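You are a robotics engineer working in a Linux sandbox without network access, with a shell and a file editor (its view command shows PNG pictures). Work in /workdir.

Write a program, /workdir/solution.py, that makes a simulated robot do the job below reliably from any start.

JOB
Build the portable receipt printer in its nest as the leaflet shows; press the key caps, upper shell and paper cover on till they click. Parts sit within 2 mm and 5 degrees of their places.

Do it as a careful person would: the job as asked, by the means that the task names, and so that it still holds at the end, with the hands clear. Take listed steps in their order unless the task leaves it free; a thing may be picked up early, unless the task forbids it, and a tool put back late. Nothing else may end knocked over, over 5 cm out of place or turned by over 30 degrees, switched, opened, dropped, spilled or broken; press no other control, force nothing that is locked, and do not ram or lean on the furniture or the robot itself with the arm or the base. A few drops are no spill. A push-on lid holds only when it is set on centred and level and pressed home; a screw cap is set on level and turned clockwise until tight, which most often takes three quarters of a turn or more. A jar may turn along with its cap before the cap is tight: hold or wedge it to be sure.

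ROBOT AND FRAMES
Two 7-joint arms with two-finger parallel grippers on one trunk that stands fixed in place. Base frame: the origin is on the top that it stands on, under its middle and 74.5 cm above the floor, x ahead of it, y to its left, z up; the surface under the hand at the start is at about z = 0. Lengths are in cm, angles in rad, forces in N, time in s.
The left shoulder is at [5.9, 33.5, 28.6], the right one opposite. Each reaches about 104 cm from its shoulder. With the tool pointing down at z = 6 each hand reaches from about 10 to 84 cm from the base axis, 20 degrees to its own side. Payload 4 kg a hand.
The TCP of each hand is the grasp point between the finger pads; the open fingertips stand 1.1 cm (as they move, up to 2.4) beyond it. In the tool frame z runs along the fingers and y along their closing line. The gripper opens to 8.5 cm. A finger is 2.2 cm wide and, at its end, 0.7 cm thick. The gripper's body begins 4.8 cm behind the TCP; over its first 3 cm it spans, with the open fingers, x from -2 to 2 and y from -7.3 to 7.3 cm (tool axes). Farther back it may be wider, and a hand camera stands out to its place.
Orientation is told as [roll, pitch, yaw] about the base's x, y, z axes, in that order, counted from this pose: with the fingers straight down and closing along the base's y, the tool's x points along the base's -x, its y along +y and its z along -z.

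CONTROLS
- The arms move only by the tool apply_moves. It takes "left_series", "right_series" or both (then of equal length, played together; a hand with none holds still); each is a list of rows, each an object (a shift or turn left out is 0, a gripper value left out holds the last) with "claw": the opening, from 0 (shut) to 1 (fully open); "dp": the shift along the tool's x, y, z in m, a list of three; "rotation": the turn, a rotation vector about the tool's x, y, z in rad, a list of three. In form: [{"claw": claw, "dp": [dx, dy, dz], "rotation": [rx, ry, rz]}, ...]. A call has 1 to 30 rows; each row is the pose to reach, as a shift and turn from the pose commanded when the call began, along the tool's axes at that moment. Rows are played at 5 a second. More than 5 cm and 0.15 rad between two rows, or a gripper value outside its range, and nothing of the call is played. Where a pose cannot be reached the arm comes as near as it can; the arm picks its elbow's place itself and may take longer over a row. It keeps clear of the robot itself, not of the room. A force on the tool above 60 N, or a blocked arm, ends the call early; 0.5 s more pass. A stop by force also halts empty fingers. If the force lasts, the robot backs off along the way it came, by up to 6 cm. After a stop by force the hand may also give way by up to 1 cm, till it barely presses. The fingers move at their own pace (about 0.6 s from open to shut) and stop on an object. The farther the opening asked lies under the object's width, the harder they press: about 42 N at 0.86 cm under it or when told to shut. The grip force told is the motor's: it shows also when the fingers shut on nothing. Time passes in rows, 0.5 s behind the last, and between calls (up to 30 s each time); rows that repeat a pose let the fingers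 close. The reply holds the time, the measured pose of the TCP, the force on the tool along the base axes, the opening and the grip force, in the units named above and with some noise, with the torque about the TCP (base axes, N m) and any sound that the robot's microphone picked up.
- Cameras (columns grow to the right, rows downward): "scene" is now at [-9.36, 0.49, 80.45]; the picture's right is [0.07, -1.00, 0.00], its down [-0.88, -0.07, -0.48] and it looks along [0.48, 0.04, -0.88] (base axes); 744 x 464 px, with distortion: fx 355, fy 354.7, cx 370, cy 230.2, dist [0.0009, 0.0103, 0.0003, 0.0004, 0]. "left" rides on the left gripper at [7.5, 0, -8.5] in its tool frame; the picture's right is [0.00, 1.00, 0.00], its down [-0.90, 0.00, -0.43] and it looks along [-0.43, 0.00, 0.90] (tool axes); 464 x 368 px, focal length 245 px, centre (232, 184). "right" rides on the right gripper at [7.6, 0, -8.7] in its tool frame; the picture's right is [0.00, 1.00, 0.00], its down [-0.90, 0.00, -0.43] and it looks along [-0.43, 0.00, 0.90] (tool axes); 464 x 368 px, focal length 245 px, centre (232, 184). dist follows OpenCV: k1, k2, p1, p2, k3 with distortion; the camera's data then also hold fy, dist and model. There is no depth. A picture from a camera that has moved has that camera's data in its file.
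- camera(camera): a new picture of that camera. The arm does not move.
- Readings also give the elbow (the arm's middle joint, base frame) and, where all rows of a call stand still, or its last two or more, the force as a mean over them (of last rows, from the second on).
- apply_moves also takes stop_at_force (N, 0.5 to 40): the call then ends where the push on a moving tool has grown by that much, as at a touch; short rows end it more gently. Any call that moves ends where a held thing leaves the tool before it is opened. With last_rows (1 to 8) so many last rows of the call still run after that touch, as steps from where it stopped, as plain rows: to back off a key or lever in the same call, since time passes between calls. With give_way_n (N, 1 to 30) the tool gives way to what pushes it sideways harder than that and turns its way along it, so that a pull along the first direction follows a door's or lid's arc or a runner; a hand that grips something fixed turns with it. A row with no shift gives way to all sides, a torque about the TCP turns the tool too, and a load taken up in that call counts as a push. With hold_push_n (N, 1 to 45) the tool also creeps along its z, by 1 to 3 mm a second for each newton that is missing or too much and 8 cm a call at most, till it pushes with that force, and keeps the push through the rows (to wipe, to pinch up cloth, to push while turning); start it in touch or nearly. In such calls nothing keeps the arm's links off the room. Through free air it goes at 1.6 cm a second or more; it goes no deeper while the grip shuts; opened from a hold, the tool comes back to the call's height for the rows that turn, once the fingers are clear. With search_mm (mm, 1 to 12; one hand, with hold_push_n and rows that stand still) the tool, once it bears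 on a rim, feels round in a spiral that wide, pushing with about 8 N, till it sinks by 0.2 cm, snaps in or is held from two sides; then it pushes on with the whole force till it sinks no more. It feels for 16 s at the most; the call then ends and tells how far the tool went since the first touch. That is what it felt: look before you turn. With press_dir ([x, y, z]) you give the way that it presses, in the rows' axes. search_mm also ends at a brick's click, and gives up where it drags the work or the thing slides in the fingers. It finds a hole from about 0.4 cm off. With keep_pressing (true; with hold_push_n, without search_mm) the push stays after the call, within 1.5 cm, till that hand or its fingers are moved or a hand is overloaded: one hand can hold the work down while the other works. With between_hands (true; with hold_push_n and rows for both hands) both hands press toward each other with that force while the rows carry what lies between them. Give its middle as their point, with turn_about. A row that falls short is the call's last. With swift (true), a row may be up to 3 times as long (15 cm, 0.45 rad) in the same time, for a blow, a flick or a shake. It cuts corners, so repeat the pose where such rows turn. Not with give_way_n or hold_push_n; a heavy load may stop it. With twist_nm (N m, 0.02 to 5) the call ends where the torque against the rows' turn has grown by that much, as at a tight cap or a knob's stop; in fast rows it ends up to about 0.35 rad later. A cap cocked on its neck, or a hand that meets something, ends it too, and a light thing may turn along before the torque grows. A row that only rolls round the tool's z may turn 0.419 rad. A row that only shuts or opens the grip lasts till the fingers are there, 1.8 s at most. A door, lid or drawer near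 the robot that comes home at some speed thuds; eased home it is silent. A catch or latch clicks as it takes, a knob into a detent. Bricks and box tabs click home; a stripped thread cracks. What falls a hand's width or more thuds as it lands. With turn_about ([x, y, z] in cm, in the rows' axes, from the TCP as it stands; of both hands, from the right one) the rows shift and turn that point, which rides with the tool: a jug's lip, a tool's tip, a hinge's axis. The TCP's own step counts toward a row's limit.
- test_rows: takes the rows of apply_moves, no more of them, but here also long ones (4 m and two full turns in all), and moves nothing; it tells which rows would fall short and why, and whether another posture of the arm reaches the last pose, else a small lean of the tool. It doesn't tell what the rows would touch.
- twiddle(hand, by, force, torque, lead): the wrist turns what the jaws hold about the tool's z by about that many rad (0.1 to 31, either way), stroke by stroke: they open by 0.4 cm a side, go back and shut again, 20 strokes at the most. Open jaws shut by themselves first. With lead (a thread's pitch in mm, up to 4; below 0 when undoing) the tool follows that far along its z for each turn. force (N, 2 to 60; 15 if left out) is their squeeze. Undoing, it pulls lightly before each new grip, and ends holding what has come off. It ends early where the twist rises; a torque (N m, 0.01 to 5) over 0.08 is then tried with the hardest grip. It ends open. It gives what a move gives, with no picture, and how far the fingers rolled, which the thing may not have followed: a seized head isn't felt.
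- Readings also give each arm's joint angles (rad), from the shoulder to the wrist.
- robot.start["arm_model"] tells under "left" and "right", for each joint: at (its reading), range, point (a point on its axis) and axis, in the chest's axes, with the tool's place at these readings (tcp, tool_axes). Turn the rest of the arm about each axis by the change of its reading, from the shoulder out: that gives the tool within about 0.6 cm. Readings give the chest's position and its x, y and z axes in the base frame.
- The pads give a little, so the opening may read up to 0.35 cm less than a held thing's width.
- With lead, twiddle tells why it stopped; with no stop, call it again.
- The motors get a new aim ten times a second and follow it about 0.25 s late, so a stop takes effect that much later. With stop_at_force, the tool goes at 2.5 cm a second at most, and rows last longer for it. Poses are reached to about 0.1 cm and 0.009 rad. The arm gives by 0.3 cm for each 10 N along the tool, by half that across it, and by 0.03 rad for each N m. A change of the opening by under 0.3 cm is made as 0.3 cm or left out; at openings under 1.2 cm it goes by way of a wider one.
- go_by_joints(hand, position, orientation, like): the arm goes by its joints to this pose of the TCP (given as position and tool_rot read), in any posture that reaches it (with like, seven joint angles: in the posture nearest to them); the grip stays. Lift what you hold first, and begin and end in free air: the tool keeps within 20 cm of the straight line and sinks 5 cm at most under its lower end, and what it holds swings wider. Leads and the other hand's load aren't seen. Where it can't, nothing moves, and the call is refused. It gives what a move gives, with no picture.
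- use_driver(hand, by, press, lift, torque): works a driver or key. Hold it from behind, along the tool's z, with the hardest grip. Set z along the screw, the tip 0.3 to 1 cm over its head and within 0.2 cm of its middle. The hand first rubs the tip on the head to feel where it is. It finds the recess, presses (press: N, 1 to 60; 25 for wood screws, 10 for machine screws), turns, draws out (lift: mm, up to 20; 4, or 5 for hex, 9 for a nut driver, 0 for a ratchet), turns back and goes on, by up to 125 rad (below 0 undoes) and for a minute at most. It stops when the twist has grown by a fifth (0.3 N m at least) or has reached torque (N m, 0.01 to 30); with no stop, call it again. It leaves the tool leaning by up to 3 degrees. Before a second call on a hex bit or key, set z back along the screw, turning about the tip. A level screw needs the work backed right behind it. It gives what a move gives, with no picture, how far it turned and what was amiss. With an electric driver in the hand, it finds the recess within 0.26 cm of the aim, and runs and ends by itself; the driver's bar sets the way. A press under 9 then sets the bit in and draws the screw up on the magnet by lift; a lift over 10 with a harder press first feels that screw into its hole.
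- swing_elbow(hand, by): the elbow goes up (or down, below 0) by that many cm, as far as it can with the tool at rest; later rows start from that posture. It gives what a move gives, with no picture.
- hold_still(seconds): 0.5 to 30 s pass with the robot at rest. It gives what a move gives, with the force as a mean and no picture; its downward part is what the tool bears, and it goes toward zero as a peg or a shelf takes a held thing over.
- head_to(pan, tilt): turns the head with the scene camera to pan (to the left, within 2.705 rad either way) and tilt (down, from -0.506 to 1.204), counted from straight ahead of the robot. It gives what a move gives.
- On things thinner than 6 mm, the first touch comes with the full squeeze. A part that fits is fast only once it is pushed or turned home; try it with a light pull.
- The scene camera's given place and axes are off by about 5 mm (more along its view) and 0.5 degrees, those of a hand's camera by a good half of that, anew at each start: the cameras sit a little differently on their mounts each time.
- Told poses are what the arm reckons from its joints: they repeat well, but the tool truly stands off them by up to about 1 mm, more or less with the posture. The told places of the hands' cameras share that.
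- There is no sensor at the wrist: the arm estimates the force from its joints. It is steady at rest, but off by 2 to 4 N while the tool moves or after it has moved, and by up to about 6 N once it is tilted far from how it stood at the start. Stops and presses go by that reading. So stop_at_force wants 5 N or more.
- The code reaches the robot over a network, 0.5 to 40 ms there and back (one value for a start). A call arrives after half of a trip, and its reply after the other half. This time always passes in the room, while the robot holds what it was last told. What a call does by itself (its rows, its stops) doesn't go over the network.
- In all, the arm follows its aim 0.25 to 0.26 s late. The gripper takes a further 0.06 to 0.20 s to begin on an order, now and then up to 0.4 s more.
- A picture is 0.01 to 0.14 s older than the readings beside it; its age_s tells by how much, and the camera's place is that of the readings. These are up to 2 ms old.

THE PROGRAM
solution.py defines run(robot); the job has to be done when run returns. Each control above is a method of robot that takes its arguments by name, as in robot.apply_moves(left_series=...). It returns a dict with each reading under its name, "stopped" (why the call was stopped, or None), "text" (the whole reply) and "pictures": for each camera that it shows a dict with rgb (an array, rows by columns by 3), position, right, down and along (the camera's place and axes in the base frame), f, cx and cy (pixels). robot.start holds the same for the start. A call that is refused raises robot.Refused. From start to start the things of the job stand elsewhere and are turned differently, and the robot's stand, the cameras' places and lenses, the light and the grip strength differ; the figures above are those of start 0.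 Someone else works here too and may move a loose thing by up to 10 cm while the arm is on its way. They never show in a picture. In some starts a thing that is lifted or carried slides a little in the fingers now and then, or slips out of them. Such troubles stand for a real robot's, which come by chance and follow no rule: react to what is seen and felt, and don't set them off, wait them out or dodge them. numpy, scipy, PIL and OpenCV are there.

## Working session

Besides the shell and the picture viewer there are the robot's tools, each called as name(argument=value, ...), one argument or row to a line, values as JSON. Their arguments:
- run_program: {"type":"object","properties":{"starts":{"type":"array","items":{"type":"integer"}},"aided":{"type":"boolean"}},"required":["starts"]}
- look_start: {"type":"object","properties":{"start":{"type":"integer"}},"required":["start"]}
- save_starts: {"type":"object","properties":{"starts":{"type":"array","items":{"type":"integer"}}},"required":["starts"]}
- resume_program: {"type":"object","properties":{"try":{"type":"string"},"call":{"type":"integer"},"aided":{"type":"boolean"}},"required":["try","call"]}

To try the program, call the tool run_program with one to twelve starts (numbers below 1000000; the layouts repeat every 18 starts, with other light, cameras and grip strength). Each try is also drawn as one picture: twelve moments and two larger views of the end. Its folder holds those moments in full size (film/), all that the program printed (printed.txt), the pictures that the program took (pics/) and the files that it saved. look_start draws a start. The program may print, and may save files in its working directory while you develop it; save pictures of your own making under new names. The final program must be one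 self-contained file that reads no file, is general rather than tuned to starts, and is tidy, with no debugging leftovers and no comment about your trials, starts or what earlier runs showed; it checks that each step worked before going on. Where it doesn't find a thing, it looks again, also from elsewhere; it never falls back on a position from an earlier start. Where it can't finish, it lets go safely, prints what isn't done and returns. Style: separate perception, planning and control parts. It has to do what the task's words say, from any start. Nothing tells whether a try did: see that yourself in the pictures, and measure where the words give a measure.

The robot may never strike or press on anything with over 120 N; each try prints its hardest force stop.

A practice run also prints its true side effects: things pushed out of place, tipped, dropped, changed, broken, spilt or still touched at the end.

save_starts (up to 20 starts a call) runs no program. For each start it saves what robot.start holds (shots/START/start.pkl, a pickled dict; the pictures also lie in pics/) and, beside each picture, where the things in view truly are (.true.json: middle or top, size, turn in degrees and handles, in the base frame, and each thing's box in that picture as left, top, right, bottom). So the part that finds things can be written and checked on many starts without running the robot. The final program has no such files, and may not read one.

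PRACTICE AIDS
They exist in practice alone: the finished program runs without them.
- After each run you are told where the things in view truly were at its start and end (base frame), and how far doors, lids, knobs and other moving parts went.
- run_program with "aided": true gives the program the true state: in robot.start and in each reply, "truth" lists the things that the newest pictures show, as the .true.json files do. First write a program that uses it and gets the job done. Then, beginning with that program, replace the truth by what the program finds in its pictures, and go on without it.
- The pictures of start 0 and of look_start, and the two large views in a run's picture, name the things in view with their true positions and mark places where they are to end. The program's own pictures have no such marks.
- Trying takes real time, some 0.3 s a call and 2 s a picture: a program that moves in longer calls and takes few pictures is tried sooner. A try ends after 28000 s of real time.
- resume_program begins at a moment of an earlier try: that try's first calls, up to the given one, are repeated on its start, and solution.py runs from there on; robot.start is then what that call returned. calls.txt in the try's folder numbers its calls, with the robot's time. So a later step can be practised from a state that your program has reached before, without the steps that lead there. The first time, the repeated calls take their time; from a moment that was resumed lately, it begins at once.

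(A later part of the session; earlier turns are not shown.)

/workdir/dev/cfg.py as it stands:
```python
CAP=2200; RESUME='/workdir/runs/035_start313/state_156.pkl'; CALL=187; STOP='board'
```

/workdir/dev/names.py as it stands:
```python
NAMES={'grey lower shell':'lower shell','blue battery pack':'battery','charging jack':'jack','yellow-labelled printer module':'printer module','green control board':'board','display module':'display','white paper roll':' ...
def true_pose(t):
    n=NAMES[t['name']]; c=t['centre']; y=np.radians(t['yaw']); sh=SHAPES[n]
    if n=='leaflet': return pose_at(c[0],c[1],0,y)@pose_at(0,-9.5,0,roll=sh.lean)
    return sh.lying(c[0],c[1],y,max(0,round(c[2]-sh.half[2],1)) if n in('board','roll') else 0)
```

```bash
cd /workdir && sed -n 330,644p src/f_job.py
```

```text
    def __init__(self, robot):
        self.things = {}
        self.planner = Planner(robot.start, self.things)
        self.mover = Mover(robot, self.planner)
        self.lookout = Lookout(robot, self.planner, self.mover)
        self.arms, self.seated = self.mover.arms, self.lookout.seated
        self.busy_side = None
        self.previewed = None, None

    # ---- choosing what to do

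    def plans(self, name, due):
        """The plans for a part, the best first. One that is due goes to its seat; after a fall rather by way of the bench."""
        def cost(plan):
            arm = self.arms[plan.side]
            return plan.cost + 0.2 * abs(arm.limb.polar(plan.pick)[3] - arm.polar[3]) + (plan.side != self.busy_side)

        seatings = self.planner.seatings(name) if due else []
        plans = [plan._replace(cost=plan.cost + 30 * (name in self.lookout.fallen))
                 for plan in self.planner.direct(name, self.things[name], seatings)]
        if min(map(cost, plans), default=np.inf) > 8 and (seatings or not due):
            plans += [plan._replace(cost=plan.cost + 4) for plan in self.planner.staged(name, seatings)]
        best = {}
        for plan in sorted(plans, key=cost):
            best.setdefault((plan.side, plan.pick.tobytes()), plan)
        return list(best.values())[:8]

    def next_part(self, name):
        """The part to take in hand now: the one that is due, or one that is in its way."""
        for other in self.lookout.loose:
            if other != name and thing_gap(name, self.planner.seat_of(name), other, self.things[other]) < 0.3:
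                return other
        if not self.plans(name, True):
            for gap, other in self.planner.neighbours(name, self.lookout.loose):
                if gap < 4 and self.plans(other, False):
                    return other
        return name

    # ---- taking a part

    def prepared(self, plan):
        """Whether a part's host has been measured by the hand that is to seat it, held much as it will be then."""
        side, put = self.previewed
        return not plan.final or (side == plan.side and np.linalg.norm(twist_between(put, plan.goal @ plan.hold)[3:]) < 0.8)

    def prepare(self, name, plan):
        arm, put = self.arms[plan.side], plan.goal @ plan.hold
        if not self.prepared(plan) and self.mover.visit(arm, arm.above(raised(put, 3.0)), later=[arm.above(plan.pick)]):
            view = arm.look()
            self.lookout.measure_host(view, SHAPES[name].seat.host)
            self.lookout.review(view)
            self.previewed = plan.side, put
        return self.prepared(plan)

    def approach(self, name, due):
        """Brings the fingers close over the part and makes sure how it lies. Gives the plan for it."""
        seen_from, unseen, self.previewed = None, 0, (None, None)
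        for _ in range(6):
            plans = self.plans(name, due)
            for plan in plans:
                arm = self.arms[plan.side]
                twist = twist_between(arm.tool, arm.above(plan.pick))
                if (seen_from is arm and np.linalg.norm(twist[:3]) < 2.0 and np.linalg.norm(twist[3:]) < 0.25
                        and plan.cost < plans[0].cost + 2 and self.prepared(plan)):
                    return plan
            for plan in plans:
                arm = self.arms[plan.side]
                hover, later = arm.above(plan.pick), [arm.above(plan.goal @ plan.hold)]
                opening = self.planner.widest(plan.side, hover, plan.opening)
                if self.prepare(name, plan) and self.mover.visit(arm, hover, opening, [(plan.pick, plan.opening)], later):
                    break
                self.planner.failures.append(plan.pick)
            else:
                if name in self.lookout.fallen or not plans:
                    self.drag_clear(name)
                raise Trouble(f"no hand can get at the {name}")
            self.busy_side = arm.side
            if name in self.lookout.fallen or unseen > 1:       # such a part has been measured from elsewhere
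                return plan
            view = arm.look()
            seen_from = arm if self.lookout.spot(view, name, self.things[name][:3, 3]) else None
            self.lookout.refresh(view, name)
            unseen += not seen_from
            if not seen_from and not self.lookout.find(name):
                break
        raise Trouble(f"the {name} is not where it was seen")

    def take(self, name, plan):
        arm, top = self.arms[plan.side], placed(self.things[name], SHAPES[name].corners)[:, 2].max()
        clearance = top + 0.8 - ground_gap(plan.pick, plan.opening)
        arm.go((arm.above(plan.pick), 2), (raised(plan.pick, max(clearance, 2.5)), 1.2, plan.opening))
        self.planner.failures.append(plan.pick)
        if name not in self.lookout.fallen and self.lookout.has_moved(arm.look(), name):
            raise Trouble(f"the {name} has moved")
        if not arm.go((plan.pick, 0.5), stop_at_force=8):
            self.lookout.lose(name)
            raise Trouble(f"the fingers met something beside the {name}")
        arm.set_opening(plan.grip.width - 0.9)
        if not -0.45 < arm.opening - plan.grip.width < 0.25:
            arm.set_opening(plan.opening)
            self.lookout.lose(name)
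            raise Trouble(f"the fingers did not close on the {name} as they should")
        self.planner.failures.pop()
        self.lookout.fallen.discard(name)
        off = twist_between(plan.pick, arm.tool) * [1, 0, 1, 0, 1, 0]
        arm.load = Load(name, inverse(twisted(plan.hold, off)), plan.grip)
        del self.things[name]
        arm.rise()
        self.check_load(arm)

    def drag_clear(self, name):
        """Drags a part that no hand can grip away from the printer's side."""
        for _, side, tool, shift in self.planner.drags(name):
            arm = self.arms[side]
            if self.mover.visit(arm, arm.above(tool), 0.0, [(tool, None), (shifted(tool, shift), None)]):
                arm.go((raised(tool, 0.8), 1.5))
                arm.go((raised(tool, fingertip(0) + 0.2 - tool[2, 3]), 0.25), stop_at_force=6)
                arm.go((shifted(arm.aim, shift), 0.4), hold_push_n=6)
                arm.rise()
                self.things[name] = shifted(self.things[name], shift)
                return self.lookout.lose(name)

    def check_load(self, arm):
        if arm.opening < arm.load.grip.width - 0.55 or "left the" in (arm.readings["stopped"] or ""):
            name = arm.load.name
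            self.things[name], arm.load = levelled(arm.tool @ arm.load.pose, 0.0), None
            self.lookout.lose(name)
            raise Trouble(f"the {name} slipped out of the fingers")

    def carry(self, arm, hover, put):
        """Takes the part in the hand to a pose from which it can go on to `put`. Tells whether it got there."""
        self.mover.make_room(arm, [hover, arm.above(put)])
        arrived = self.mover.travel(arm, hover, then=[(arm.above(put), None), (put, None)])
        self.check_load(arm)
        return arrived

    # ---- putting it down

    def let_go(self, arm, spare):
        name, pose, grip = arm.load
        self.things[name], arm.load = arm.tool @ pose, None
        hover = arm.above(arm.aim)
        arm.go((arm.aim, 1, max(grip.width + spare, 1.3)), (raised(arm.aim, 1.2), 0.7), (hover, 2.5), (hover, 1, FULL_OPENING))

    def set_down(self, arm):
        """Sets the part in the hand down on the bench; one that is due where it can be taken on to its seat."""
        name, pose, grip = arm.load
        held = [Plan(0.0, arm.side, grip, inverse(pose), arm.opening, arm.tool, None, False)]
        seatings = self.planner.seatings(name) if name == self.lookout.due[0] else []
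        plans = self.planner.via_bench(name, held, seatings) or self.planner.via_bench(name, held)
        for plan in plans[:8]:
            put = plan.goal @ plan.hold
            if self.carry(arm, arm.above(put), put):
                arm.go((raised(put, 2.0), 1.5), (raised(put, 1.2), 0.4))
                if not arm.go((raised(put, -0.8), 0.25), stop_at_force=6):
                    self.let_go(arm, 1.0)
                    self.things[name] = levelled(plan.goal, 0.0)
                    if plan.goal[2, 2] < 0.995 or plan.goal[2, 3] > 0.3:
                        self.lookout.lose(name)
                    return
                arm.rise()
        raise Trouble(f"there is no way to set the {name} down")

    def free_hands(self):
        """Lifts the hands clear, and sets down what they hold."""
        for arm in self.arms.values():
            try:
                arm.rise()
                if arm.load:
                    self.check_load(arm)
                    self.set_down(arm)
            except Trouble:
                pass

    # ---- seating it

    def line_up(self, arm, turn):
        """Brings the part up to the nest and checks how it sits in the hand; gives the tool's pose that seats it."""
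        name, pose, grip = arm.load
        goal = raised(self.planner.seat_of(name) @ turn, grip.release)
        put = goal @ inverse(pose)
        if not any(self.carry(arm, porch, put) for porch in self.planner.porches(arm.side, arm.load, arm.tool, arm.above(put))):
            self.planner.failures.append(put)
            raise Trouble(f"there is no way to bring the {name} to its place")
        arm.load = self.lookout.in_hand(arm)
        return goal @ inverse(arm.load.pose)

    def lower_into(self, arm, put, search):
        """Lowers the part into its guides, feeling for them if it lands on a rim. Tells whether it went home."""
        shape, release, clicks = SHAPES[arm.load.name], arm.load.grip.release, arm.clicks
        seat, gate = shape.seat, shape.seat.lead - release
        slack = 0.35 if seat.press or seat.clicks else max(0.28, 0.35 * gate)
        least = arm.floor - CRUISE + self.planner.top_near(put[:3, 3], 14 + shape.radius) + 0.8
        entry = raised(put, max(least - put[2, 3], gate + 0.8))

        def deep():
            return arm.tool[2, 3] - put[2, 3] < slack

        def home():
            return arm.clicks > clicks if seat.clicks else deep()

        arm.go((entry, 2.5), (entry, 1), (entry, 1), (raised(put, gate + 0.8), 1.5), (raised(put, gate + 0.4), 0.25))
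        self.check_load(arm)
        arm.go((raised(put, gate + 0.3), 0.2), (raised(put, 0 if release else -0.6), 0.2), stop_at_force=6)
        self.check_load(arm)
        if not home() and deep():
            arm.push(12)
        if not home():
            arm.push(16 if seat.clicks else 8, search_mm=search)
            arm.relax()
            if shape.hides_in_hand:     # it may have slid unseen: below the rim of its guides is deep enough
                slack = max(slack, min(gate - 0.2, 0.65))
        self.check_load(arm)
        return home()

    def press_home(self, arm, name):
        """Presses on a part with shut fingers. Tells whether it clicked."""
        spot, clicks = placed(self.things[name], SHAPES[name].seat.press), arm.clicks
        tips = placed(arm.aim, [(x, 0, fingertip(0)) for x in (-1.1, 1.1)])
        tool = shifted(arm.aim, spot - [*tips.mean(0)[:2], tips[:, 2].min()])
        arm.go((arm.above(tool), 3, 0.0), (raised(tool, 1.0), 1.5))
        arm.go((raised(tool, -0.5), 0.25), stop_at_force=6)
        for force in (20, 30, 42):
            if arm.clicks == clicks:
                arm.push(force)
        arm.rise()
        arm.set_opening(FULL_OPENING)
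        return arm.clicks > clicks

    def insert(self, name, plan):
        arm, seat = self.arms[plan.side], SHAPES[name].seat
        turn, clicks = pose_at(yaw=heading(plan.goal) - heading(self.planner.seat_of(name))), arm.clicks
        for search in (3, 6):
            if self.lower_into(arm, self.line_up(arm, turn), search):
                break
            arm.rise()
        else:
            raise Trouble(f"the {name} does not go into its place")
        self.let_go(arm, 0.5)
        if seat.press and arm.clicks == clicks and not self.press_home(arm, name):
            self.lookout.lose(name)
            raise Trouble(f"the {name} does not click")
        if not self.lookout.confirm(arm, name, turn) and arm.clicks == clicks:
            self.lookout.lose(name)
            raise Trouble(f"the {name} did not stay in its place")
        self.seated.append(name)

    # ---- the whole

    def locate(self, name):
        if name not in self.lookout.sure and not self.lookout.find(name):
            raise Missing(f"the {name} is nowhere to be seen")

    def settled(self, name):
        """Counts a part as mounted that needs no press and has come to lie in its seat."""
        seat, home = SHAPES[name].seat, self.planner.seat_near(name)
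        if home is not None and not seat.clicks and not seat.press:
            self.things[name] = levelled(self.things[name], home[2, 3])
            self.lookout.fallen.discard(name)
            self.seated.append(name)
        return name in self.seated

    def mount(self, name):
        """Tries to get a part into its seat till it is there, or till an earlier one has to be put back."""
        troubles = []
        self.planner.failures.clear()
        for _ in range(20):
            try:
                if name != self.lookout.due[0]:
                    return
                self.locate(name)
                if self.settled(name):
                    return
                part = self.next_part(name)
                self.locate(part)
                plan = self.approach(part, part == name)
                self.take(part, plan)
                if plan.final:
                    return self.insert(name, plan)
                self.set_down(self.arms[plan.side])
            except Trouble as trouble:
                troubles.append(trouble)
                self.free_hands()
                if sum(isinstance(t, Missing) for t in troubles) > 1 or any(arm.load for arm in self.arms.values()):
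                    break
        raise troubles[-1] if troubles else Trouble(f"the {name} could not be brought to its place")

    def finish(self):
        """Lowers what is still in a hand onto whatever is below it, and takes the hands away."""
        try:
            for arm in self.arms.values():
                if arm.load:
                    arm.go((raised(arm.aim, -arm.aim[2, 3]), 0.4), stop_at_force=6)
                    self.let_go(arm, 1.0)
            if "nest" in self.things:
                self.mover.withdraw(self.things["nest"][:3, 3])
        except Trouble as trouble:
            print(f"The hands are not clear: {trouble}.")

    def run(self):
        try:
            self.lookout.survey()
            for _ in range(2 * len(STEPS)):
                if self.lookout.due:
                    self.mount(self.lookout.due[0])
        except Exception as trouble:        # whatever it is, the hands have to let go
            print(f"Stopped: {trouble}.")
        self.finish()
        if self.lookout.due:
            print(f"Not mounted: {', '.join(self.lookout.due)}.")


def run(robot):
    Job(robot).run()
```

```bash
cd /workdir && grep -n "^def \|^class \|    def " src/c_see.py src/d_plan.py src/e_control.py && cat /tmp/tl.py && sed -n '/^def any_pose/,/^def [a-z_]*(/p' src/c_see.py
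```

```text
src/c_see.py:4:class View:
src/c_see.py:7:    def __init__(self, picture, camera=None):
src/c_see.py:19:    def eye(self):
src/c_see.py:22:    def depth(self, points):
src/c_see.py:25:    def project(self, points):
src/c_see.py:29:    def rays(self, pixels):
src/c_see.py:33:    def on_level(self, pixels, z):
src/c_see.py:37:    def shows(self, pixels):
src/c_see.py:40:    def share(self, shape, pose):
src/c_see.py:44:    def paint_hull(self, mask, points):
src/c_see.py:49:    def outlines(self, bodies):
src/c_see.py:56:    def hide_fingers(self, tool, opening):
src/c_see.py:60:    def hide_spheres(self, spheres):
src/c_see.py:65:    def balance(self, middle, reach):
src/c_see.py:79:    def slopes(self, spread):
src/c_see.py:93:class BenchMap:
src/c_see.py:98:    def __init__(self, supports):
src/c_see.py:104:    def add(self, view):
src/c_see.py:108:    def hull(self, points):
src/c_see.py:111:    def room(self, bodies):
src/c_see.py:121:def told_camera(picture):
src/c_see.py:128:def pixel_grid(low, high, step):
src/c_see.py:132:def sample(image, pixels, how=cv2.INTER_LINEAR, border=cv2.BORDER_REPLICATE):
src/c_see.py:139:def tone(colours):
src/c_see.py:145:def likeness(seen, wanted=np.zeros(3), width=0.8):
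src/c_see.py:150:def looks_like(seen, colours, shape):
src/c_see.py:155:def first_hit(centres, halves, rounds, origin, rays):
src/c_see.py:172:def render(bodies, eye, rays):
src/c_see.py:199:def edge_pieces(shape, eye, toppled):
src/c_see.py:205:    def line(a, b, trim, inset=0.0):
src/c_see.py:239:def visible_edges(view, shape, pose, others):
src/c_see.py:254:class Likeness:
src/c_see.py:257:    def __init__(self, view, shape, guess):
src/c_see.py:263:    def colour_scores(self, pose, shifts=np.zeros((1, 3))):
src/c_see.py:287:    def edge_scores(self, pose, shifts, slopes):
src/c_see.py:302:    def best(self, guess, reach, step, yaws):
src/c_see.py:314:def matches(view, shape, guess, reach, swing, count=1):
src/c_see.py:327:def main_colours(shape):
src/c_see.py:336:def likely_places(view, shape, middle, reach, taken, count):
src/c_see.py:360:def search(view, shape, middle, reach, others=(), count=3):
src/c_see.py:374:class Edges:
src/c_see.py:377:    def __init__(self, views, bodies, others, span):
src/c_see.py:382:    def measure(self, view, bodies, others):
src/c_see.py:395:    def jacobian(self, frame):
src/c_see.py:399:    def support(self, moves):
src/c_see.py:405:    def peaks(self):
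src/c_see.py:415:def robust_step(jacobian, offsets, so_far, sigma):
src/c_see.py:429:def fit(view, shape, guess, others=(), sigma=ON_BENCH, frame=None, riders=(), more_views=()):
src/c_see.py:437:    def moved(twist):
src/c_see.py:460:def offset(shape, a, b):
src/c_see.py:465:def best_fit(view, shape, finds, others=(), sigma=ON_BENCH):
src/c_see.py:480:def right_way_up(views, shape, pose):
src/c_see.py:485:    def shade(pose):
src/c_see.py:495:def any_pose(views, shape, point, reach, top, others):
src/c_see.py:500:    def edge_scores(pose, shifts, slack):
src/c_see.py:503:    def colour_scores(pose, shifts=np.zeros((1, 3))):
src/c_see.py:506:    def best_shift(pose, reach):
src/c_see.py:515:    def moved(pose, twist):
src/c_see.py:519:    def refined(pose):
src/c_see.py:528:    def best_of(finds, count):
src/c_see.py:544:def calibrate(views, shape, guess, swing, others):
src/c_see.py:580:def facing(views, nest):
src/c_see.py:591:def leaflet_pose(view, nest):
src/c_see.py:600:def sightings(view, name, things):
src/d_plan.py:19:def box_gap(boxes, pose, shape, place):
src/d_plan.py:30:def thing_gap(name, pose, other, place):
src/d_plan.py:34:def ground_gap(tool, opening):
src/d_plan.py:40:def attitude(hold):
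src/d_plan.py:47:def sphere_gaps(spheres, shape, place):
src/d_plan.py:53:def mutual_gaps(spheres, others):
src/d_plan.py:58:def beads(a, b, radius, count):
src/d_plan.py:68:def hand_spheres(opening, load=None):
src/d_plan.py:86:class Limb:
src/d_plan.py:93:    def __init__(self, start, side):
src/d_plan.py:99:    def polar(self, tool):
src/d_plan.py:104:    def tools(self, polar):
src/d_plan.py:112:    def spans(self, tools):
src/d_plan.py:115:    def slack(self, tools):
src/d_plan.py:120:    def elbows(self, tools):
src/d_plan.py:127:    def lean(self, tools):
src/d_plan.py:131:    def spheres(self, tools, hand, elbow=None):
src/d_plan.py:139:    def rows(self, corners):
src/d_plan.py:150:class Planner:
src/d_plan.py:153:    def __init__(self, start, things):
src/d_plan.py:162:    def room(self, skip=None):
src/d_plan.py:165:    def toll(self, load):
src/d_plan.py:169:        def toll(tools):
src/d_plan.py:175:    def top_near(self, point, reach, skip=None):
src/d_plan.py:181:    def room_gaps(self, spheres):
src/d_plan.py:187:    def wall_gaps(self, spheres):
src/d_plan.py:193:    def body_gaps(self, side, spheres, other_arm=None):
src/d_plan.py:197:    def bench_gap(self, boxes, pose, skip, reach=16.0):
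src/d_plan.py:203:    def fence(self, side, now):
src/d_plan.py:211:    def strain(self, side, tool, opening=FULL_OPENING):
src/d_plan.py:227:    def widest(self, side, tool, opening):
src/d_plan.py:234:    def holds(self, name, tilts, seating):
src/d_plan.py:246:    def righting_holds(self, name):
src/d_plan.py:261:    def stands(self, name, pose, side, grip, hold, spares, least=0.2, widest=FULL_OPENING):
src/d_plan.py:277:    def seat_of(self, name):
src/d_plan.py:281:    def seat_near(self, name):
src/d_plan.py:288:    def seatings(self, name):
src/d_plan.py:299:    def picks(self, name, pose, side, grip, hold):
src/d_plan.py:307:    def swing(self, side, tool, other_tool):
src/d_plan.py:310:    def direct(self, name, pose, seatings):
src/d_plan.py:320:    def free_spots(self, name, room):
src/d_plan.py:336:    def stops(self, name, seatings):
src/d_plan.py:349:    def leeway(self, plan, goal):
src/d_plan.py:356:    def via_bench(self, name, picks, seatings=()):
src/d_plan.py:371:    def staged(self, name, seatings):
src/d_plan.py:380:    def drags(self, name):
src/d_plan.py:394:    def neighbours(self, name, loose):
src/d_plan.py:402:    def viewpoints(self, side, point, height, winding):
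src/d_plan.py:414:    def porches(self, side, load, now, over):
src/d_plan.py:427:    def sweep(self, point):
src/d_plan.py:436:    def detours(self, limb, ends, floor, load, count=500):
src/d_plan.py:452:    def ways(self, side, start, goal, opening, load, floor, other_arm):
src/d_plan.py:457:        def margins(tools):
src/d_plan.py:465:        def clear(polar, wanted):
src/d_plan.py:471:        def headway(a, b, wanted):
src/d_plan.py:475:        def grow(tree, point, wanted):
src/d_plan.py:485:        def straightened(corners, wanted):
src/d_plan.py:498:    def parking(self, side, now, busy):
src/d_plan.py:510:def polar_distance(a, b):
src/d_plan.py:514:def other_side(side):
src/d_plan.py:518:def shortfall(value, wanted, weight):
src/e_control.py:5:class Arm:
src/e_control.py:8:    def __init__(self, robot, side, limb, readings):
src/e_control.py:15:    def reading(self, name):
src/e_control.py:19:    def tool(self):
src/e_control.py:24:    def opening(self):
src/e_control.py:28:    def sense(self):
src/e_control.py:32:    def polar(self):
src/e_control.py:40:    def spheres(self):
src/e_control.py:44:    def floor(self):
src/e_control.py:49:    def above(self, tool):
src/e_control.py:52:    def swept(self, goals):
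src/e_control.py:58:    def series(self, steps):
src/e_control.py:71:    def order(self, control, goal=None, **arguments):
src/e_control.py:84:    def play(self, steps, **options):
src/e_control.py:89:    def try_out(self, steps):
src/e_control.py:97:    def go(self, *legs, **options):
src/e_control.py:107:    def rise(self):
src/e_control.py:112:    def set_opening(self, opening):
src/e_control.py:115:    def push(self, force, **options):
src/e_control.py:120:    def relax(self):
src/e_control.py:129:    def raise_elbow(self):
src/e_control.py:135:    def take_posture(self, like):
src/e_control.py:143:    def unwind(self, limit):
src/e_control.py:157:    def look(self):
src/e_control.py:164:class Mover:
src/e_control.py:167:    def __init__(self, robot, planner):
src/e_control.py:172:    def fence(self):
src/e_control.py:176:    def travel(self, arm, goal, opening=None, then=()):
src/e_control.py:196:    def make_room(self, arm, tools):
src/e_control.py:205:    def park(self, arm, busy, tries=8):
src/e_control.py:209:    def visit(self, arm, tool, opening=FULL_OPENING, then=(), later=()):
src/e_control.py:214:    def withdraw(self, point):
import sys,pickle,time
sys.path.insert(0,'/tmp')
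import numpy as np, sol_mod as S
V=pickle.load(open('/workdir/runs/038_start313/views.pkl','rb'))
def mk(v):
    view=S.View(v['pic'], v['tool']@v['mount']); view.hide_fingers(v['tool'],v['opening']); view.balance(v['tool'][:3,3],20); return view
nest=V[0]['things']['nest']
ok=[]
for k,v in enumerate(V):
    d=np.linalg.norm(v['tool'][:2,3]-nest[:2,3])
    if d<9: ok.append(k); print(k, v['tool'][:3,3].round(1), round(S.heading(v['tool']),2))
T=V[2]['things']; others=[(S.SHAPES[n],T[n]) for n in ('nest','lower shell')]
views=[mk(V[k]) for k in ok[:3]]
for x in (-2,2):
  for y in (-5,0,5):
    p=S.placed(nest,(x,y,0)); t=time.time()
    f=S.any_pose(views,S.SHAPES['jack'],p,2.5,3.08,others)
    print(x,y,'q%.2f n%d'%(f.quality,f.count), S.placed(f.pose,S.SHAPES['jack'].middle).round(2), 'tilt %.0f'%np.degrees(np.arccos(f.pose[2,2])), '%.0fs'%(time.time()-t))
def any_pose(views, shape, point, reach, top, others):
    """Fits a thing near a point that may lie on any side, aslant, and on other things that are up to `top` high."""
    compares = [Likeness(view, shape, pose_at(*point[:2], top / 2)) for view in views]
    step, dice = max(0.25, shape.radius / 9), np.random.default_rng(0)

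    def edge_scores(pose, shifts, slack):
        return np.mean([c.edge_scores(pose, shifts, c.view.slopes(int(slack / c.pixel + 0.5))) for c in compares], axis=0)

    def colour_scores(pose, shifts=np.zeros((1, 3))):
        return np.mean([c.colour_scores(pose, shifts) for c in compares], axis=0)

    def best_shift(pose, reach):
        """The pose at the best place within reach and at any height, with its score."""
        pose, offsets = raised(pose, -shape.bottom(pose)), np.arange(-reach, reach + step, step)
        shifts = np.array(list(product(offsets, offsets, np.arange(-step, top + step, 1.5 * step))))
        scores = edge_scores(pose, shifts, 0.7 * step)
        best = np.argsort(-scores)[:40]
        scores = scores[best] * np.sqrt(0.1 + colour_scores(pose, shifts[best]))
        return scores.max(), shifted(pose, shifts[best[scores.argmax()]])

    def moved(pose, twist):
        frame = pose_at(*placed(pose, shape.middle))
        return twisted(frame, twist) @ inverse(frame) @ pose

    def refined(pose):
        """The fit that a rough pose leads to, with its score."""
        for scale in (1.0, 0.5, 0.25):
            twists = dice.normal(size=(1500, 6)) * scale * np.array([*[step] * 3, *[0.05 + 0.4 / shape.radius] * 2, 0.12])
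            pose = moved(pose, twists[np.argsort(-edge_scores(pose, twists, 0.5 * scale * step))[:15]].mean(0))
        pose, quality, count = fit(views[0], shape, pose, others, ASKEW, pose @ pose_at(*shape.middle), more_views=views[1:])
        quality *= min(1.0, 0.6 + 2 * colour_scores(pose)[0]) * (count + 4) / (count + 12) * (0.9 if pose[2, 2] < -0.5 else 1.0)
        return quality * edge_scores(pose, np.zeros((1, 3)), 0.04)[0], Fit(pose, quality, count)

    def best_of(finds, count):
        return [find for _, find in sorted(finds, key=first, reverse=True)[:count]]

    level = [best_shift(pose_at(*point[:2], 0, yaw) @ shifted(lie, -placed(lie, shape.middle)), reach)
             for lie, yaw in product(shape.lies, np.arange(0, 2 * PI, PI / 12))
             if is_toppled(lie) or yaw < (2 * PI / shape.fold if shape.fold else 0.1)]
    fits = [refined(pose) for pose in best_of(level, 7)]
    if best_of(fits, 1)[0].quality < 0.72:
        slants = [slant * np.array([0, 0, 0, np.cos(way), np.sin(way), 0])
                  for slant, count in ((0.3, 6), (0.6, 12), (0.9, 12)) for way in np.arange(count) * 2 * PI / count]
        aslant = [best_shift(moved(pose, slant), 3 * step) for pose, slant in product(best_of(level, 5), slants)]
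        fits += [refined(pose) for pose in best_of(aslant, 8)]
    found = best_of(fits, 1)[0]
    return found._replace(pose=right_way_up(views, shape, found.pose)) if shape.marked else found


def calibrate(views, shape, guess, swing, others):
```

```bash
cd /workdir && cat dev/tail.py && cat dev/rep.py && ls runs | tail -30
```

```text
# ------------------------------------------------------------------------ dev harness
import pickle, os, time, traceback
np.set_printoptions(precision=2, suppress=True, linewidth=200)
exec(open('/workdir/dev/names.py').read())
CFG = {}
exec(open('/workdir/dev/cfg.py').read(), CFG)
LOG = open('log.txt', 'w')
def log(*a):
    print(*a, file=LOG, flush=True)
class Spy:
    def __init__(s, r):
        s.r = r; s.start = r.start; s.Refused = r.Refused; s.n = CFG.get('CALL', 0); s.truth = {}; s.pics = 0; s.last = dict(r.start); s.note(r.start)
    def note(s, rep):
        for t in rep.get('truth') or []:
            s.truth[NAMES.get(t['name'], t['name'])] = t
    def __getattr__(s, k):
        def call(**kw):
            s.n += 1
            if s.last.get('clock', 0) > CFG.get('CAP', 1100): log('TROUBLE clock cap'); raise SystemExit
            try: rep = getattr(s.r, k)(**kw)
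            except s.r.Refused as e: log('  [%d] REFUSED' % s.n, k, str(e)[:300]); raise
            s.note(rep); s.last.update({a: b for a, b in rep.items() if a != 'pictures'})
            if k in ('apply_moves', 'swing_elbow', 'go_by_joints'):
                side = kw.get('hand') or ('left' if 'left_series' in kw else 'right'); rows = kw.get(side + '_series', ())
                extra = [l for l in rep['text'].splitlines() if not l.startswith(('left_', 'right_', 'clock', 'chest', 'head', 'stopped in')) and 'joints allow a turn' not in l]
                j = rep[side + '_joint angles']
                log('  [%d] %.1f %s %s %s' % (s.n, rep['clock'], side[0], 'n%d' % len(rows) if rows else k, ' '.join('%s=%s' % (a[:5], b) for a, b in kw.items() if 'series' not in a and rows)), rep[side + '_position'], 'yaw %.2f' % rep[side + '_tool_rot'][2], 'F', rep[side + '_wrist_force'], 'o', rep[side + '_opening'], 'j %.1f %.1f %.1f %.1f' % (j[0], j[1], j[2], j[6]), (rep['stopped'] or '').split('; the commanded')[0].replace('the force on the tool changed by as much as was asked', 'FORCE'), ' | '.join(extra)[:400])
            elif k == 'test_rows':
                if 'every row' not in rep['text']: log('  [%d] test' % s.n, rep['text'][:200].replace('\n', ' '))
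            elif k == 'camera':
                s.pic = rep['pictures'][kw['camera']]; s.seen = rep.get('truth'); log('  [%d] picture %s #%d' % (s.n, kw['camera'], len(VIEWS))); s.pics += 1
            else: log('  [%d]' % s.n, k, kw)
            return rep
        return call
VIEWS = []
def shape_name(shape): return [n for n in SHAPES if SHAPES[n] is shape][0]
def vs_truth(n, pose):
    t = JOB.spy.truth.get(n); sh = SHAPES[n]
    if not t: return ''
    return 'vs truth %s %.1f%s' % (placed(pose, sh.middle) - t['centre'], np.degrees(wrapped((heading(pose) - np.radians(t['yaw'])) * sh.fold) / max(sh.fold, 1)), ' tilt %d' % t['tilt'] if t.get('tilt') and n != 'roll' else '')
_fit = fit; DEPTH = [0]
def fit(view, shape, guess, *a, **k):
    f = _fit(view, shape, guess, *a, **k)
    if DEPTH[0] or not hasattr(view, 'rec'): return f
    n = shape_name(shape); d = twist_between(guess, f.pose)
    log('      fit %s q%.2f n%d' % (n, f.quality, f.count), d[:3], np.degrees(d[3:]).round(1), vs_truth(n, f.pose), '| guess', vs_truth(n, guess)[9:])
    view.rec['fits'].append((n, guess, f.pose, f.quality, [(shape_name(s), p) for s, p in (a[0] if a else ())], a[1:]))
    return f
_best_fit = best_fit
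def best_fit(view, shape, *a, **k):
    DEPTH[0] += 1
    try: f = _best_fit(view, shape, *a, **k)
    finally: DEPTH[0] -= 1
    n = shape_name(shape); log('      best %s q%.2f n%d' % (n, f.quality, f.count), f.pose[:3, 3], vs_truth(n, f.pose) if f.count else '')
    return f
_any = any_pose
def any_pose(views, shape, point, reach, top, others):
    DEPTH[0] += 1; t = time.process_time()
    try: f = _any(views, shape, point, reach, top, others)
    finally: DEPTH[0] -= 1
    n = shape_name(shape); log('      ANY %s q%.2f n%d tilt %.0f z %.2f %.0fs' % (n, f.quality, f.count, np.degrees(np.arccos(np.clip(f.pose[2, 2], -1, 1))), f.pose[2, 3], time.process_time() - t), vs_truth(n, f.pose))
    views[-1].rec['any'] = (n, [[r is v.rec for r in VIEWS].index(True) for v in views], point, reach, top, [(shape_name(s), p) for s, p in others], f.pose, f.quality, JOB.spy.truth.get(n))
    return f
_calibrate = calibrate
def calibrate(views, shape, *a):
    r = _calibrate(views, shape, *a); log('      calibrated on', shape_name(shape), r[0][:3], np.degrees(r[0][3:]), 'q%.2f' % r[1].quality, r[1].pose[:3, 3], '%.1f' % np.degrees(heading(r[1].pose))); return r
_look = Arm.look
def look(arm, *a, **k):
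    v = _look(arm, *a, **k)
    v.rec = dict(pic=JOB.spy.pic, side=arm.side, tool=arm.tool, opening=arm.opening, mount=arm.mount, load=arm.load and (arm.load[0], arm.load[1], tuple(arm.load[2])), things=dict(JOB.things), seated=list(JOB.seated), truth=JOB.spy.seen, fits=[], call=JOB.spy.n, step=getattr(JOB, 'step', None))
    VIEWS.append(v.rec); return v
Arm.look = look
def show(x):
    if isinstance(x, Plan): return '%s cost %.1f grip %s open %.1f tilt %.2f final %s' % (x.side, x.cost, np.round(x.grip[:5], 2), x.opening, np.arccos(min(1, -x.pick[2, 2])), x.final)
    return x if isinstance(x, str) else x.side if isinstance(x, Arm) else str(x) if isinstance(x, np.ndarray) and x.shape == (3,) else ''
def traced(cls, name):
    f = getattr(cls, name)
    def g(self, *a, **k):
        log('%s %s' % (name, ' '.join(map(show, a))))
        try: return f(self, *a, **k)
        except Trouble as t:
            if not hasattr(t, 'told'): t.told = 1; log('   TROUBLE in', name, t)
            raise
    setattr(cls, name, g)
for _c, _ns in ((Job, 'next_part approach take insert set_down free_hands press_home drag_clear'), (Lookout, 'calibrate find view_of look_round examine review'), (Mover, 'park withdraw')):
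    for _n in _ns.split(): traced(_c, _n)
_ro = Lookout.read_overview
def read_overview(self, *a):
    t = time.process_time(); old = set(self.things); _ro(self, *a); log('overview %.0fs' % (time.process_time() - t))
    for n in SEARCH_ORDER:
        if n not in old: log('     ', n, self.things[n][:2, 3] if n in self.things else 'MISSING', vs_truth(n, self.things[n]) if n in self.things else '', len(self.leads.get(n, ())))
Lookout.read_overview = read_overview
_li = Job.lower_into
def lower_into(self, arm, put, *a):
    r = _li(self, arm, put, *a); d = twist_between(put, arm.tool); log('      lowered', r, d[:3], np.degrees(d[3:]).round(1)); return r
Job.lower_into = lower_into
_cf = Lookout.confirm
def confirm(self, arm, name, turn):
    r = _cf(self, arm, name, turn); st = SHAPES[name].seat; d = twist_between(self.things[st.host] @ st.pose, self.things[name] @ inverse(turn)); log('      confirmed', name, r, d[:3], np.degrees(d[3:]).round(1)); return r
Lookout.confirm = confirm
_ih = Lookout.in_hand
def in_hand(self, arm):
    r = _ih(self, arm)
    if r is not arm.load: log('      SLID', (r.pose - arm.load.pose)[:3, 3])
    return r
Lookout.in_hand = in_hand
_mount = Job.mount
def mount(self, name):
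    if name in self.seated: return
    self.step = name; L = self.lookout
    pickle.dump(dict(things=self.things, seated=self.seated, mounts={s: a.mount for s, a in self.arms.items()}, busy=self.busy_side, start={k: self.spy.start[k] for k in ('arm_model', 'chest axes', 'chest position')}, sure=L.sure, leads=L.leads, bare=L.bench.bare, supports=L.bench.supports, overview={k: v for k, v in L.overview.__dict__.items() if k not in ('known_slopes', 'rgb')}), open('state_%d.pkl' % self.spy.n, 'wb'))
    log('==== %s at call %d' % (name, self.spy.n))
    if name == CFG.get('STOP'): raise SystemExit
    try: return _mount(self, name)
    except Trouble: raise
    except Exception: log('TROUBLE CRASH', traceback.format_exc()); raise
Job.mount = mount
if CFG.get('RESUME'):
    ST = pickle.load(open(CFG['RESUME'], 'rb'))
    def survey(self):
        self.things.update(ST['things']); self.seated += ST['seated']; JOB.busy_side = ST['busy']; self.sure |= ST['sure']; self.leads = ST['leads']; self.bench.bare = ST["bare"]; self.bench.supports = ST["supports"]
        self.overview = View.__new__(View); self.overview.__dict__.update(ST['overview'])
        for s, a in JOB.arms.items(): a.mount = ST['mounts'][s]
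        self.mover.fence()
    Lookout.survey = survey
if CFG.get('PATCH'): exec(open(CFG['PATCH']).read())
def run(robot):
    global JOB
    spy = Spy(robot)
    if CFG.get('RESUME'):
        now = spy.start if 'left_position' in spy.start else robot.hold_still(seconds=0.5)
        spy.start = dict(now, **ST['start']); spy.start['pictures'] = pickle.load(open('/workdir/shots/1/start.pkl', 'rb'))['pictures']
    JOB = Job(spy); JOB.spy = spy
    try: JOB.run()
    except SystemExit: pass
    except Exception: traceback.print_exc(); log(traceback.format_exc())
    finally:
        pickle.dump(VIEWS, open('views.pkl', 'wb')); log('END seated', len(JOB.seated), 'clock', spy.last.get('clock'), 'pics', spy.pics, 'cpu %.0f' % time.process_time())
class Ed:
    def __init__(s,p): s.p='/workdir/src/'+p; s.s=open(s.p).read()
    def __call__(s,a,b):
        assert s.s.count(a)==1,(s.s.count(a),a)
        s.s=s.s.replace(a,b); open(s.p,'w').write(s.s); return s
    def between(s,a,b,new):
        i=s.s.index(a); j=s.s.index(b,i) if b else len(s.s); s.s=s.s[:i]+new+s.s[j:]; open(s.p,'w').write(s.s); return s
033_start229
033_start230
033_start259
034_start300
034_start301
034_start302
034_start303
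034_start304
034_start305
034_start306
034_start307
034_start308
034_start309
034_start310
034_start311
035_start312
035_start313
035_start314
035_start315
035_start316
035_start317
035_start318
035_start319
035_start320
035_start321
035_start322
035_start323
036_start313
037_start313
038_start313
```

```bash
cd /workdir && sed -n 15,62p src/d_plan.py && sed -n 150,202p src/d_plan.py && sed -n 1,80p runs/038_start313/log.txt | cut -c1-190
```

```text
# A part in the hand, with its pose in the tool frame.
Load = namedtuple("Load", "name pose grip")


def box_gap(boxes, pose, shape, place):
    """The least gap between boxes that stand at `pose` and a thing at `place`."""
    centres, halves = boxes
    relative = inverse(pose) @ place
    turn = relative[:3, :3] if shape.fold else np.eye(3)
    offsets = placed(relative, shape.centres)[None] - centres[:, None]
    own = np.abs(offsets) - halves[:, None] - (shape.halves @ np.abs(turn).T)[None]
    other = np.abs(offsets @ turn) - shape.halves[None] - (halves @ np.abs(turn))[:, None]
    return np.maximum(own.max(-1), other.max(-1)).min()


def thing_gap(name, pose, other, place):
    return box_gap((SHAPES[name].centres, SHAPES[name].halves), pose, SHAPES[other], place)


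def ground_gap(tool, opening):
    """How high the fingertips are above the bench, or the rest of the hand above a margin."""
    centres, halves = hand_boxes(opening)
    return (placed(tool, centres)[:, 2] - halves @ np.abs(tool[2, :3]) - 0.8 * (centres[:, 2] < -5)).min()


def attitude(hold):
    """How a part that is held this way can be set down: as nearly upright as the hand's camera and body allow."""
    lean = np.clip(np.arctan2(hold[2, 0], -hold[2, 2]), *LEANS)
    up = hold[:3, :3] @ [np.sin(lean), 0, -np.cos(lean)]
    return twisted(np.eye(4), np.r_[0, 0, 0, unit(np.cross(up, [0, 0, 1])) * np.arccos(np.clip(up[2], -1, 1))])


def sphere_gaps(spheres, shape, place):
    """For each set of spheres (rows of x, y, z, radius), the least gap to the box round a thing."""
    outside = np.abs(placed(inverse(place), spheres[..., :3]) - shape.middle) - shape.half
    return (np.linalg.norm(np.maximum(outside, 0), axis=-1) - spheres[..., 3]).min(-1)


def mutual_gaps(spheres, others):
    distances = cdist(spheres[..., :3].reshape(-1, 3), others[:, :3]) - others[:, 3]
    return (distances.min(1).reshape(spheres.shape[:-1]) - spheres[..., 3]).min(-1)


def beads(a, b, radius, count):
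    """Spheres along the line from a to b."""
    centres = np.moveaxis(np.linspace(np.asarray(a, float), np.asarray(b, float), count), 0, -2)
    return np.concatenate([centres, np.full(centres.shape[:-1] + (1,), radius)], -1)

class Planner:
    """Chooses grips, places and ways that are clear of the things on the bench and of the robot."""

    def __init__(self, start, things):
        self.things = things
        self.limbs = {side: Limb(start, side) for side in SIDES}
        self.bench = BenchMap([limb.shoulder for limb in self.limbs.values()])
        self.dice = np.random.default_rng(0)
        self.failures = []      # poses of the tool at which something did not work

    # ---- clearance

    def room(self, skip=None):
        return self.bench.room([(SHAPES[name], pose) for name, pose in self.things.items() if name != skip])

    def toll(self, load):
        """A function of the tool's poses: the cost of having a load there. It is safest over the bare bench."""
        shape, room = SHAPES[load.name], self.room()

        def toll(tools):
            below = (tools @ load.pose @ [*shape.middle, 1]) * [1, 1, 0, 0]
            gaps = [room(below), sphere_gaps(below[:, None], SHAPES["nest"], self.things["nest"])]
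            return [1, 3] @ np.maximum(1 - np.array(gaps) / (0.8 * shape.radius + 1), 0)
        return toll

    def top_near(self, point, reach, skip=None):
        """The height of the tallest of the low things within reach of a point."""
        return max((placed(pose, SHAPES[name].corners)[:, 2].max() for name, pose in self.things.items()
                    if name not in (skip, *TALL) and sphere_gaps(np.array([[*point[:2], 1, reach]]), SHAPES[name], levelled(pose, 0)) < 0),
                   default=0.0)

    def room_gaps(self, spheres):
        gaps = np.full(spheres.shape[:-2], 50.0)
        for name in set(TALL) & set(self.things):
            gaps = np.minimum(gaps, sphere_gaps(spheres, SHAPES[name], self.things[name]))
        return np.minimum(gaps, self.wall_gaps(spheres))

    def wall_gaps(self, spheres):
        if "leaflet" not in self.things:
            return np.full(spheres.shape[:-2], 50.0)
        leaflet = self.things["leaflet"]
        return sphere_gaps(spheres, WALL, pose_at(*leaflet[:2, 3], yaw=heading(leaflet)))

    def body_gaps(self, side, spheres, other_arm=None):
        body = [TRUNK, self.limbs[other_side(side)].column] + ([] if other_arm is None else [other_arm])
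        return np.minimum(mutual_gaps(spheres, np.concatenate(body)), mutual_gaps(spheres[..., :-14, :], self.limbs[side].column))

    def bench_gap(self, boxes, pose, skip, reach=16.0):
        """The least gap between boxes at `pose` and the things on the bench, but for the one to skip."""
        gaps = [box_gap(boxes, pose, SHAPES[name], place) for name, place in self.things.items() if name != skip
                and np.linalg.norm((placed(place, SHAPES[name].middle) - pose[:3, 3])[:2]) < reach + SHAPES[name].radius]
        return min(gaps, default=10.0)

==== battery at call 187
next_part battery
approach battery 
  [189] 388.3 r n5  [21.66, 8.02, 10.59] yaw -2.35 F [0.9, -0.2, -1.7] o 8.51 j 1.2 0.6 -0.1 -0.5  
  [190] picture right #0
      fit nest q0.74 n258 [-0.01  0.05  0.02] [0.1 0.  0.1]  | guess 
      fit lower shell q0.83 n175 [ 0.01 -0.    0.01] [ 0. -0. -0.] vs truth [ 0.03 -0.01 -0.25] -0.0 | guess [ 0.04 -0.01 -0.26] 0.0
review 
      fit lower shell q0.82 n175 [-0.01 -0.    0.03] [ 0.2 -0.1  0.1] vs truth [ 0.04 -0.   -0.23] 0.0 | guess [ 0.03 -0.01 -0.26] -0.0
      fit jack q0.26 n15 [-0.4  -0.14 -0.03] [ 0.  -0.1  0.4] vs truth [-2.03  3.22 -0.12] 133.2 tilt 90 | guess [-2.41  3.42 -0.08] 132.8 tilt 90
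view_of [18.89 10.82  1.04]
  [192] 392.9 r n15  [18.92, 10.89, 14.96] yaw -0.52 F [0.5, -1.2, -1.8] o 8.51 j 0.9 0.6 -0.6 1.0  
  [193] picture right #1
      fit jack q0.28 n14 [ 0.04  0.21 -0.  ] [-0.   0.   1.5] vs truth [-2.59  3.31 -0.09] 134.4 tilt 90 | guess [-2.41  3.42 -0.08] 132.8 tilt 90
   TROUBLE in review the jack has left its place
free_hands 
==== jack at call 193
find jack
view_of [18.89 10.82  1.04]
  [195] 397.1 r n17  [18.89, 10.84, 15.0] yaw -2.62 F [0.7, 0.5, -0.8] o 8.51 j 1.3 0.5 -0.0 -0.8  
  [196] picture right #2
      best jack q0.32 n7 [5.24 9.8  0.  ] vs truth [-16.06   2.4   -1.12] 116.2 tilt 90
      best jack q0.18 n16 [19.45 11.    1.04] vs truth [-1.85  3.6  -0.09] 134.3 tilt 90
      fit red cap q0.76 n21 [-0.    0.05 -0.  ] [-0. -0.  0.] vs truth [ 0.12 -0.06 -0.01] 0.0 | guess [ 0.12 -0.11 -0.01] 0.0
      fit display q0.67 n20 [ 0.03 -0.01  0.  ] [0.  0.  0.3] vs truth [0.12 0.09 0.02] -1.4 | guess [0.09 0.07 0.02] -1.7
      fit roll q0.71 n17 [ 0.02 -0.04  0.  ] [ 0.   0.  -0.2] vs truth [0.07 0.03 0.01] -0.3 | guess [0.08 0.08 0.  ] -0.1
examine jack [5.49 9.9  0.  ] 
  [198] 408.9 r n5  [5.44, 9.87, 9.6] yaw -2.09 F [1.0, -0.5, -0.4] o 8.51 j 1.5 0.6 -0.2 -0.7  
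  [199] picture right #3
  [201] 410.6 r n5  [5.57, 9.95, 17.06] yaw -1.57 F [0.1, -0.9, -1.0] o 8.51 j 1.3 0.5 -0.3 -0.2  
  [202] picture right #4
  [204] 411.9 r n3  [5.48, 9.87, 9.57] yaw -1.57 F [0.5, -0.9, -0.4] o 8.51 j 1.4 0.6 -0.3 -0.2  
  [205] picture right #5
      ANY jack q0.48 n15 tilt 97 z 2.23 18s vs truth [-17.89   2.98   0.46] -149.6 tilt 90
next_part jack
approach roll 
  [206] test right hand would fall short: row 8 (row 8: the arm would meet the robot's body; short by 2.2 cm and 0.0 rad; no clear posture reaches the last pose from here; it does with the t
park left  
  [208] 433.1 r n7  [3.67, 9.87, 9.05] yaw -0.82 F [0.7, -0.9, -0.5] o 4.85 j 1.5 0.7 -0.4 0.2  
  [209] picture right #6
      best roll q0.72 n14 [4.8  8.61 0.  ] vs truth [0.   0.11 0.  ] -0.0
      best roll q0.72 n14 [4.8  8.61 0.01] vs truth [0.   0.11 0.01] 0.0
      fit roll q0.72 n14 [-0.08 -0.04  0.  ] [-0.  -0.   0.2] vs truth [0.   0.11 0.01] 0.0 | guess [0.08 0.08 0.  ] -0.1
      fit display q0.71 n20 [-0.06  0.04  0.  ] [0.  0.  1.7] vs truth [0.03 0.06 0.02] -0.0 | guess [0.09 0.07 0.02] -1.7
      fit cover q0.86 n24 [-0.06  0.05 -0.  ] [-0.   0.  -0.6] vs truth [ 0.09 -0.02 -0.01] -0.7 | guess [ 0.1 -0.1 -0. ] -0.2
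find roll
view_of [4.88 8.58 0.  ]
  [211] 438.2 r n15  [4.85, 8.61, 15.02] yaw -2.62 F [-0.5, -0.3, -0.7] o 8.51 j 1.6 0.4 -0.0 -1.1  
  [212] picture right #7
      best roll q0.85 n22 [4.86 8.54 0.  ] vs truth [0.06 0.04 0.  ] -0.1
      best roll q0.85 n22 [4.86 8.55 0.  ] vs truth [0.06 0.05 0.  ] -0.2
      fit display q0.83 n20 [-0.05 -0.02  0.  ] [-0.   0.   1.7] vs truth [0.07 0.03 0.02] -0.1 | guess [0.09 0.07 0.02] -1.7
      fit cover q0.83 n19 [-0.05  0.04 -0.  ] [ 0.  -0.  -0.1] vs truth [ 0.09 -0.03 -0.01] -0.2 | guess [ 0.1 -0.1 -0. ] -0.2
view_of [4.88 8.58 0.  ]
  [214] 441.6 r n9  [4.91, 8.62, 14.95] yaw -1.57 F [-0.1, -0.1, 0.1] o 8.51 j 1.4 0.5 -0.3 -0.2  
  [215] picture right #8
      best roll q0.79 n24 [4.86 8.58 0.  ] vs truth [0.06 0.08 0.  ] -0.4
      best roll q0.79 n24 [4.86 8.58 0.01] vs truth [0.06 0.08 0.01] -0.4
      fit red cap q0.67 n8 [0.15 0.   0.  ] [ 0.  0. -0.] vs truth [ 0.27 -0.11 -0.01] 0.0 | guess [ 0.12 -0.11 -0.01] 0.0
      fit display q0.79 n20 [-0.03  0.01 -0.  ] [ 0.  -0.   0.6] vs truth [0.06 0.06 0.02] -1.2 | guess [0.09 0.07 0.02] -1.7
withdraw [4.88 8.58 0.  ]
park right 
  [217] 451.8 r n30  [-7.53, -16.25, 12.53] yaw -1.63 F [0.6, 1.6, -1.0] o 8.51 j 1.9 0.1 -0.4 -0.9  
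  [218] 454.1 r n9  [-28.31, -12.31, 24.06] yaw -0.57 F [0.2, -1.2, -1.6] o 8.51 j 2.1 0.4 -0.7 -0.3  
look_round 
  [219] head_to {'pan': 0.38973380690329873, 'tilt': 1.15}
  [220] picture scene #9
overview 4s
      black bin MISSING  0
      roll MISSING  0
view_of [16.76 -3.53  0.  ]
  [222] 468.0 r n28  [16.8, -3.57, 14.96] yaw -2.10 F [0.7, -0.5, -0.8] o 8.51 j 1.0 0.3 -0.3 -0.3  
  [223] picture right #9
      best roll q0.00 n0 [0. 0. 0.] 
      fit red cap q0.71 n20 [ 0.    0.11 -0.  ] [-0. -0.  0.] vs truth [ 0.12  0.   -0.01] 0.0 | guess [ 0.12 -0.11 -0.01] 0.0
      fit green cap q0.80 n21 [ 0.03 -0.05 -0.  ] [-0.  0.  0.] vs truth [ 0.07  0.04 -0.01] 0.0 | guess [ 0.04  0.08 -0.01] 0.0
      fit display q0.83 n20 [-0.01  0.02  0.  ] [0.  0.  1.8] vs truth [0.07 0.08 0.02] 0.1 | guess [0.09 0.07 0.02] -1.7
      fit cover q0.86 n24 [-0.13  0.09 -0.  ] [ 0. -0. -0.] vs truth [ 0.06  0.06 -0.  ] -0.2 | guess [ 0.1 -0.1 -0. ] -0.2
view_of [ 6.04 28.25  0.  ]
view_of [-15.1    6.96   0.  ]
```

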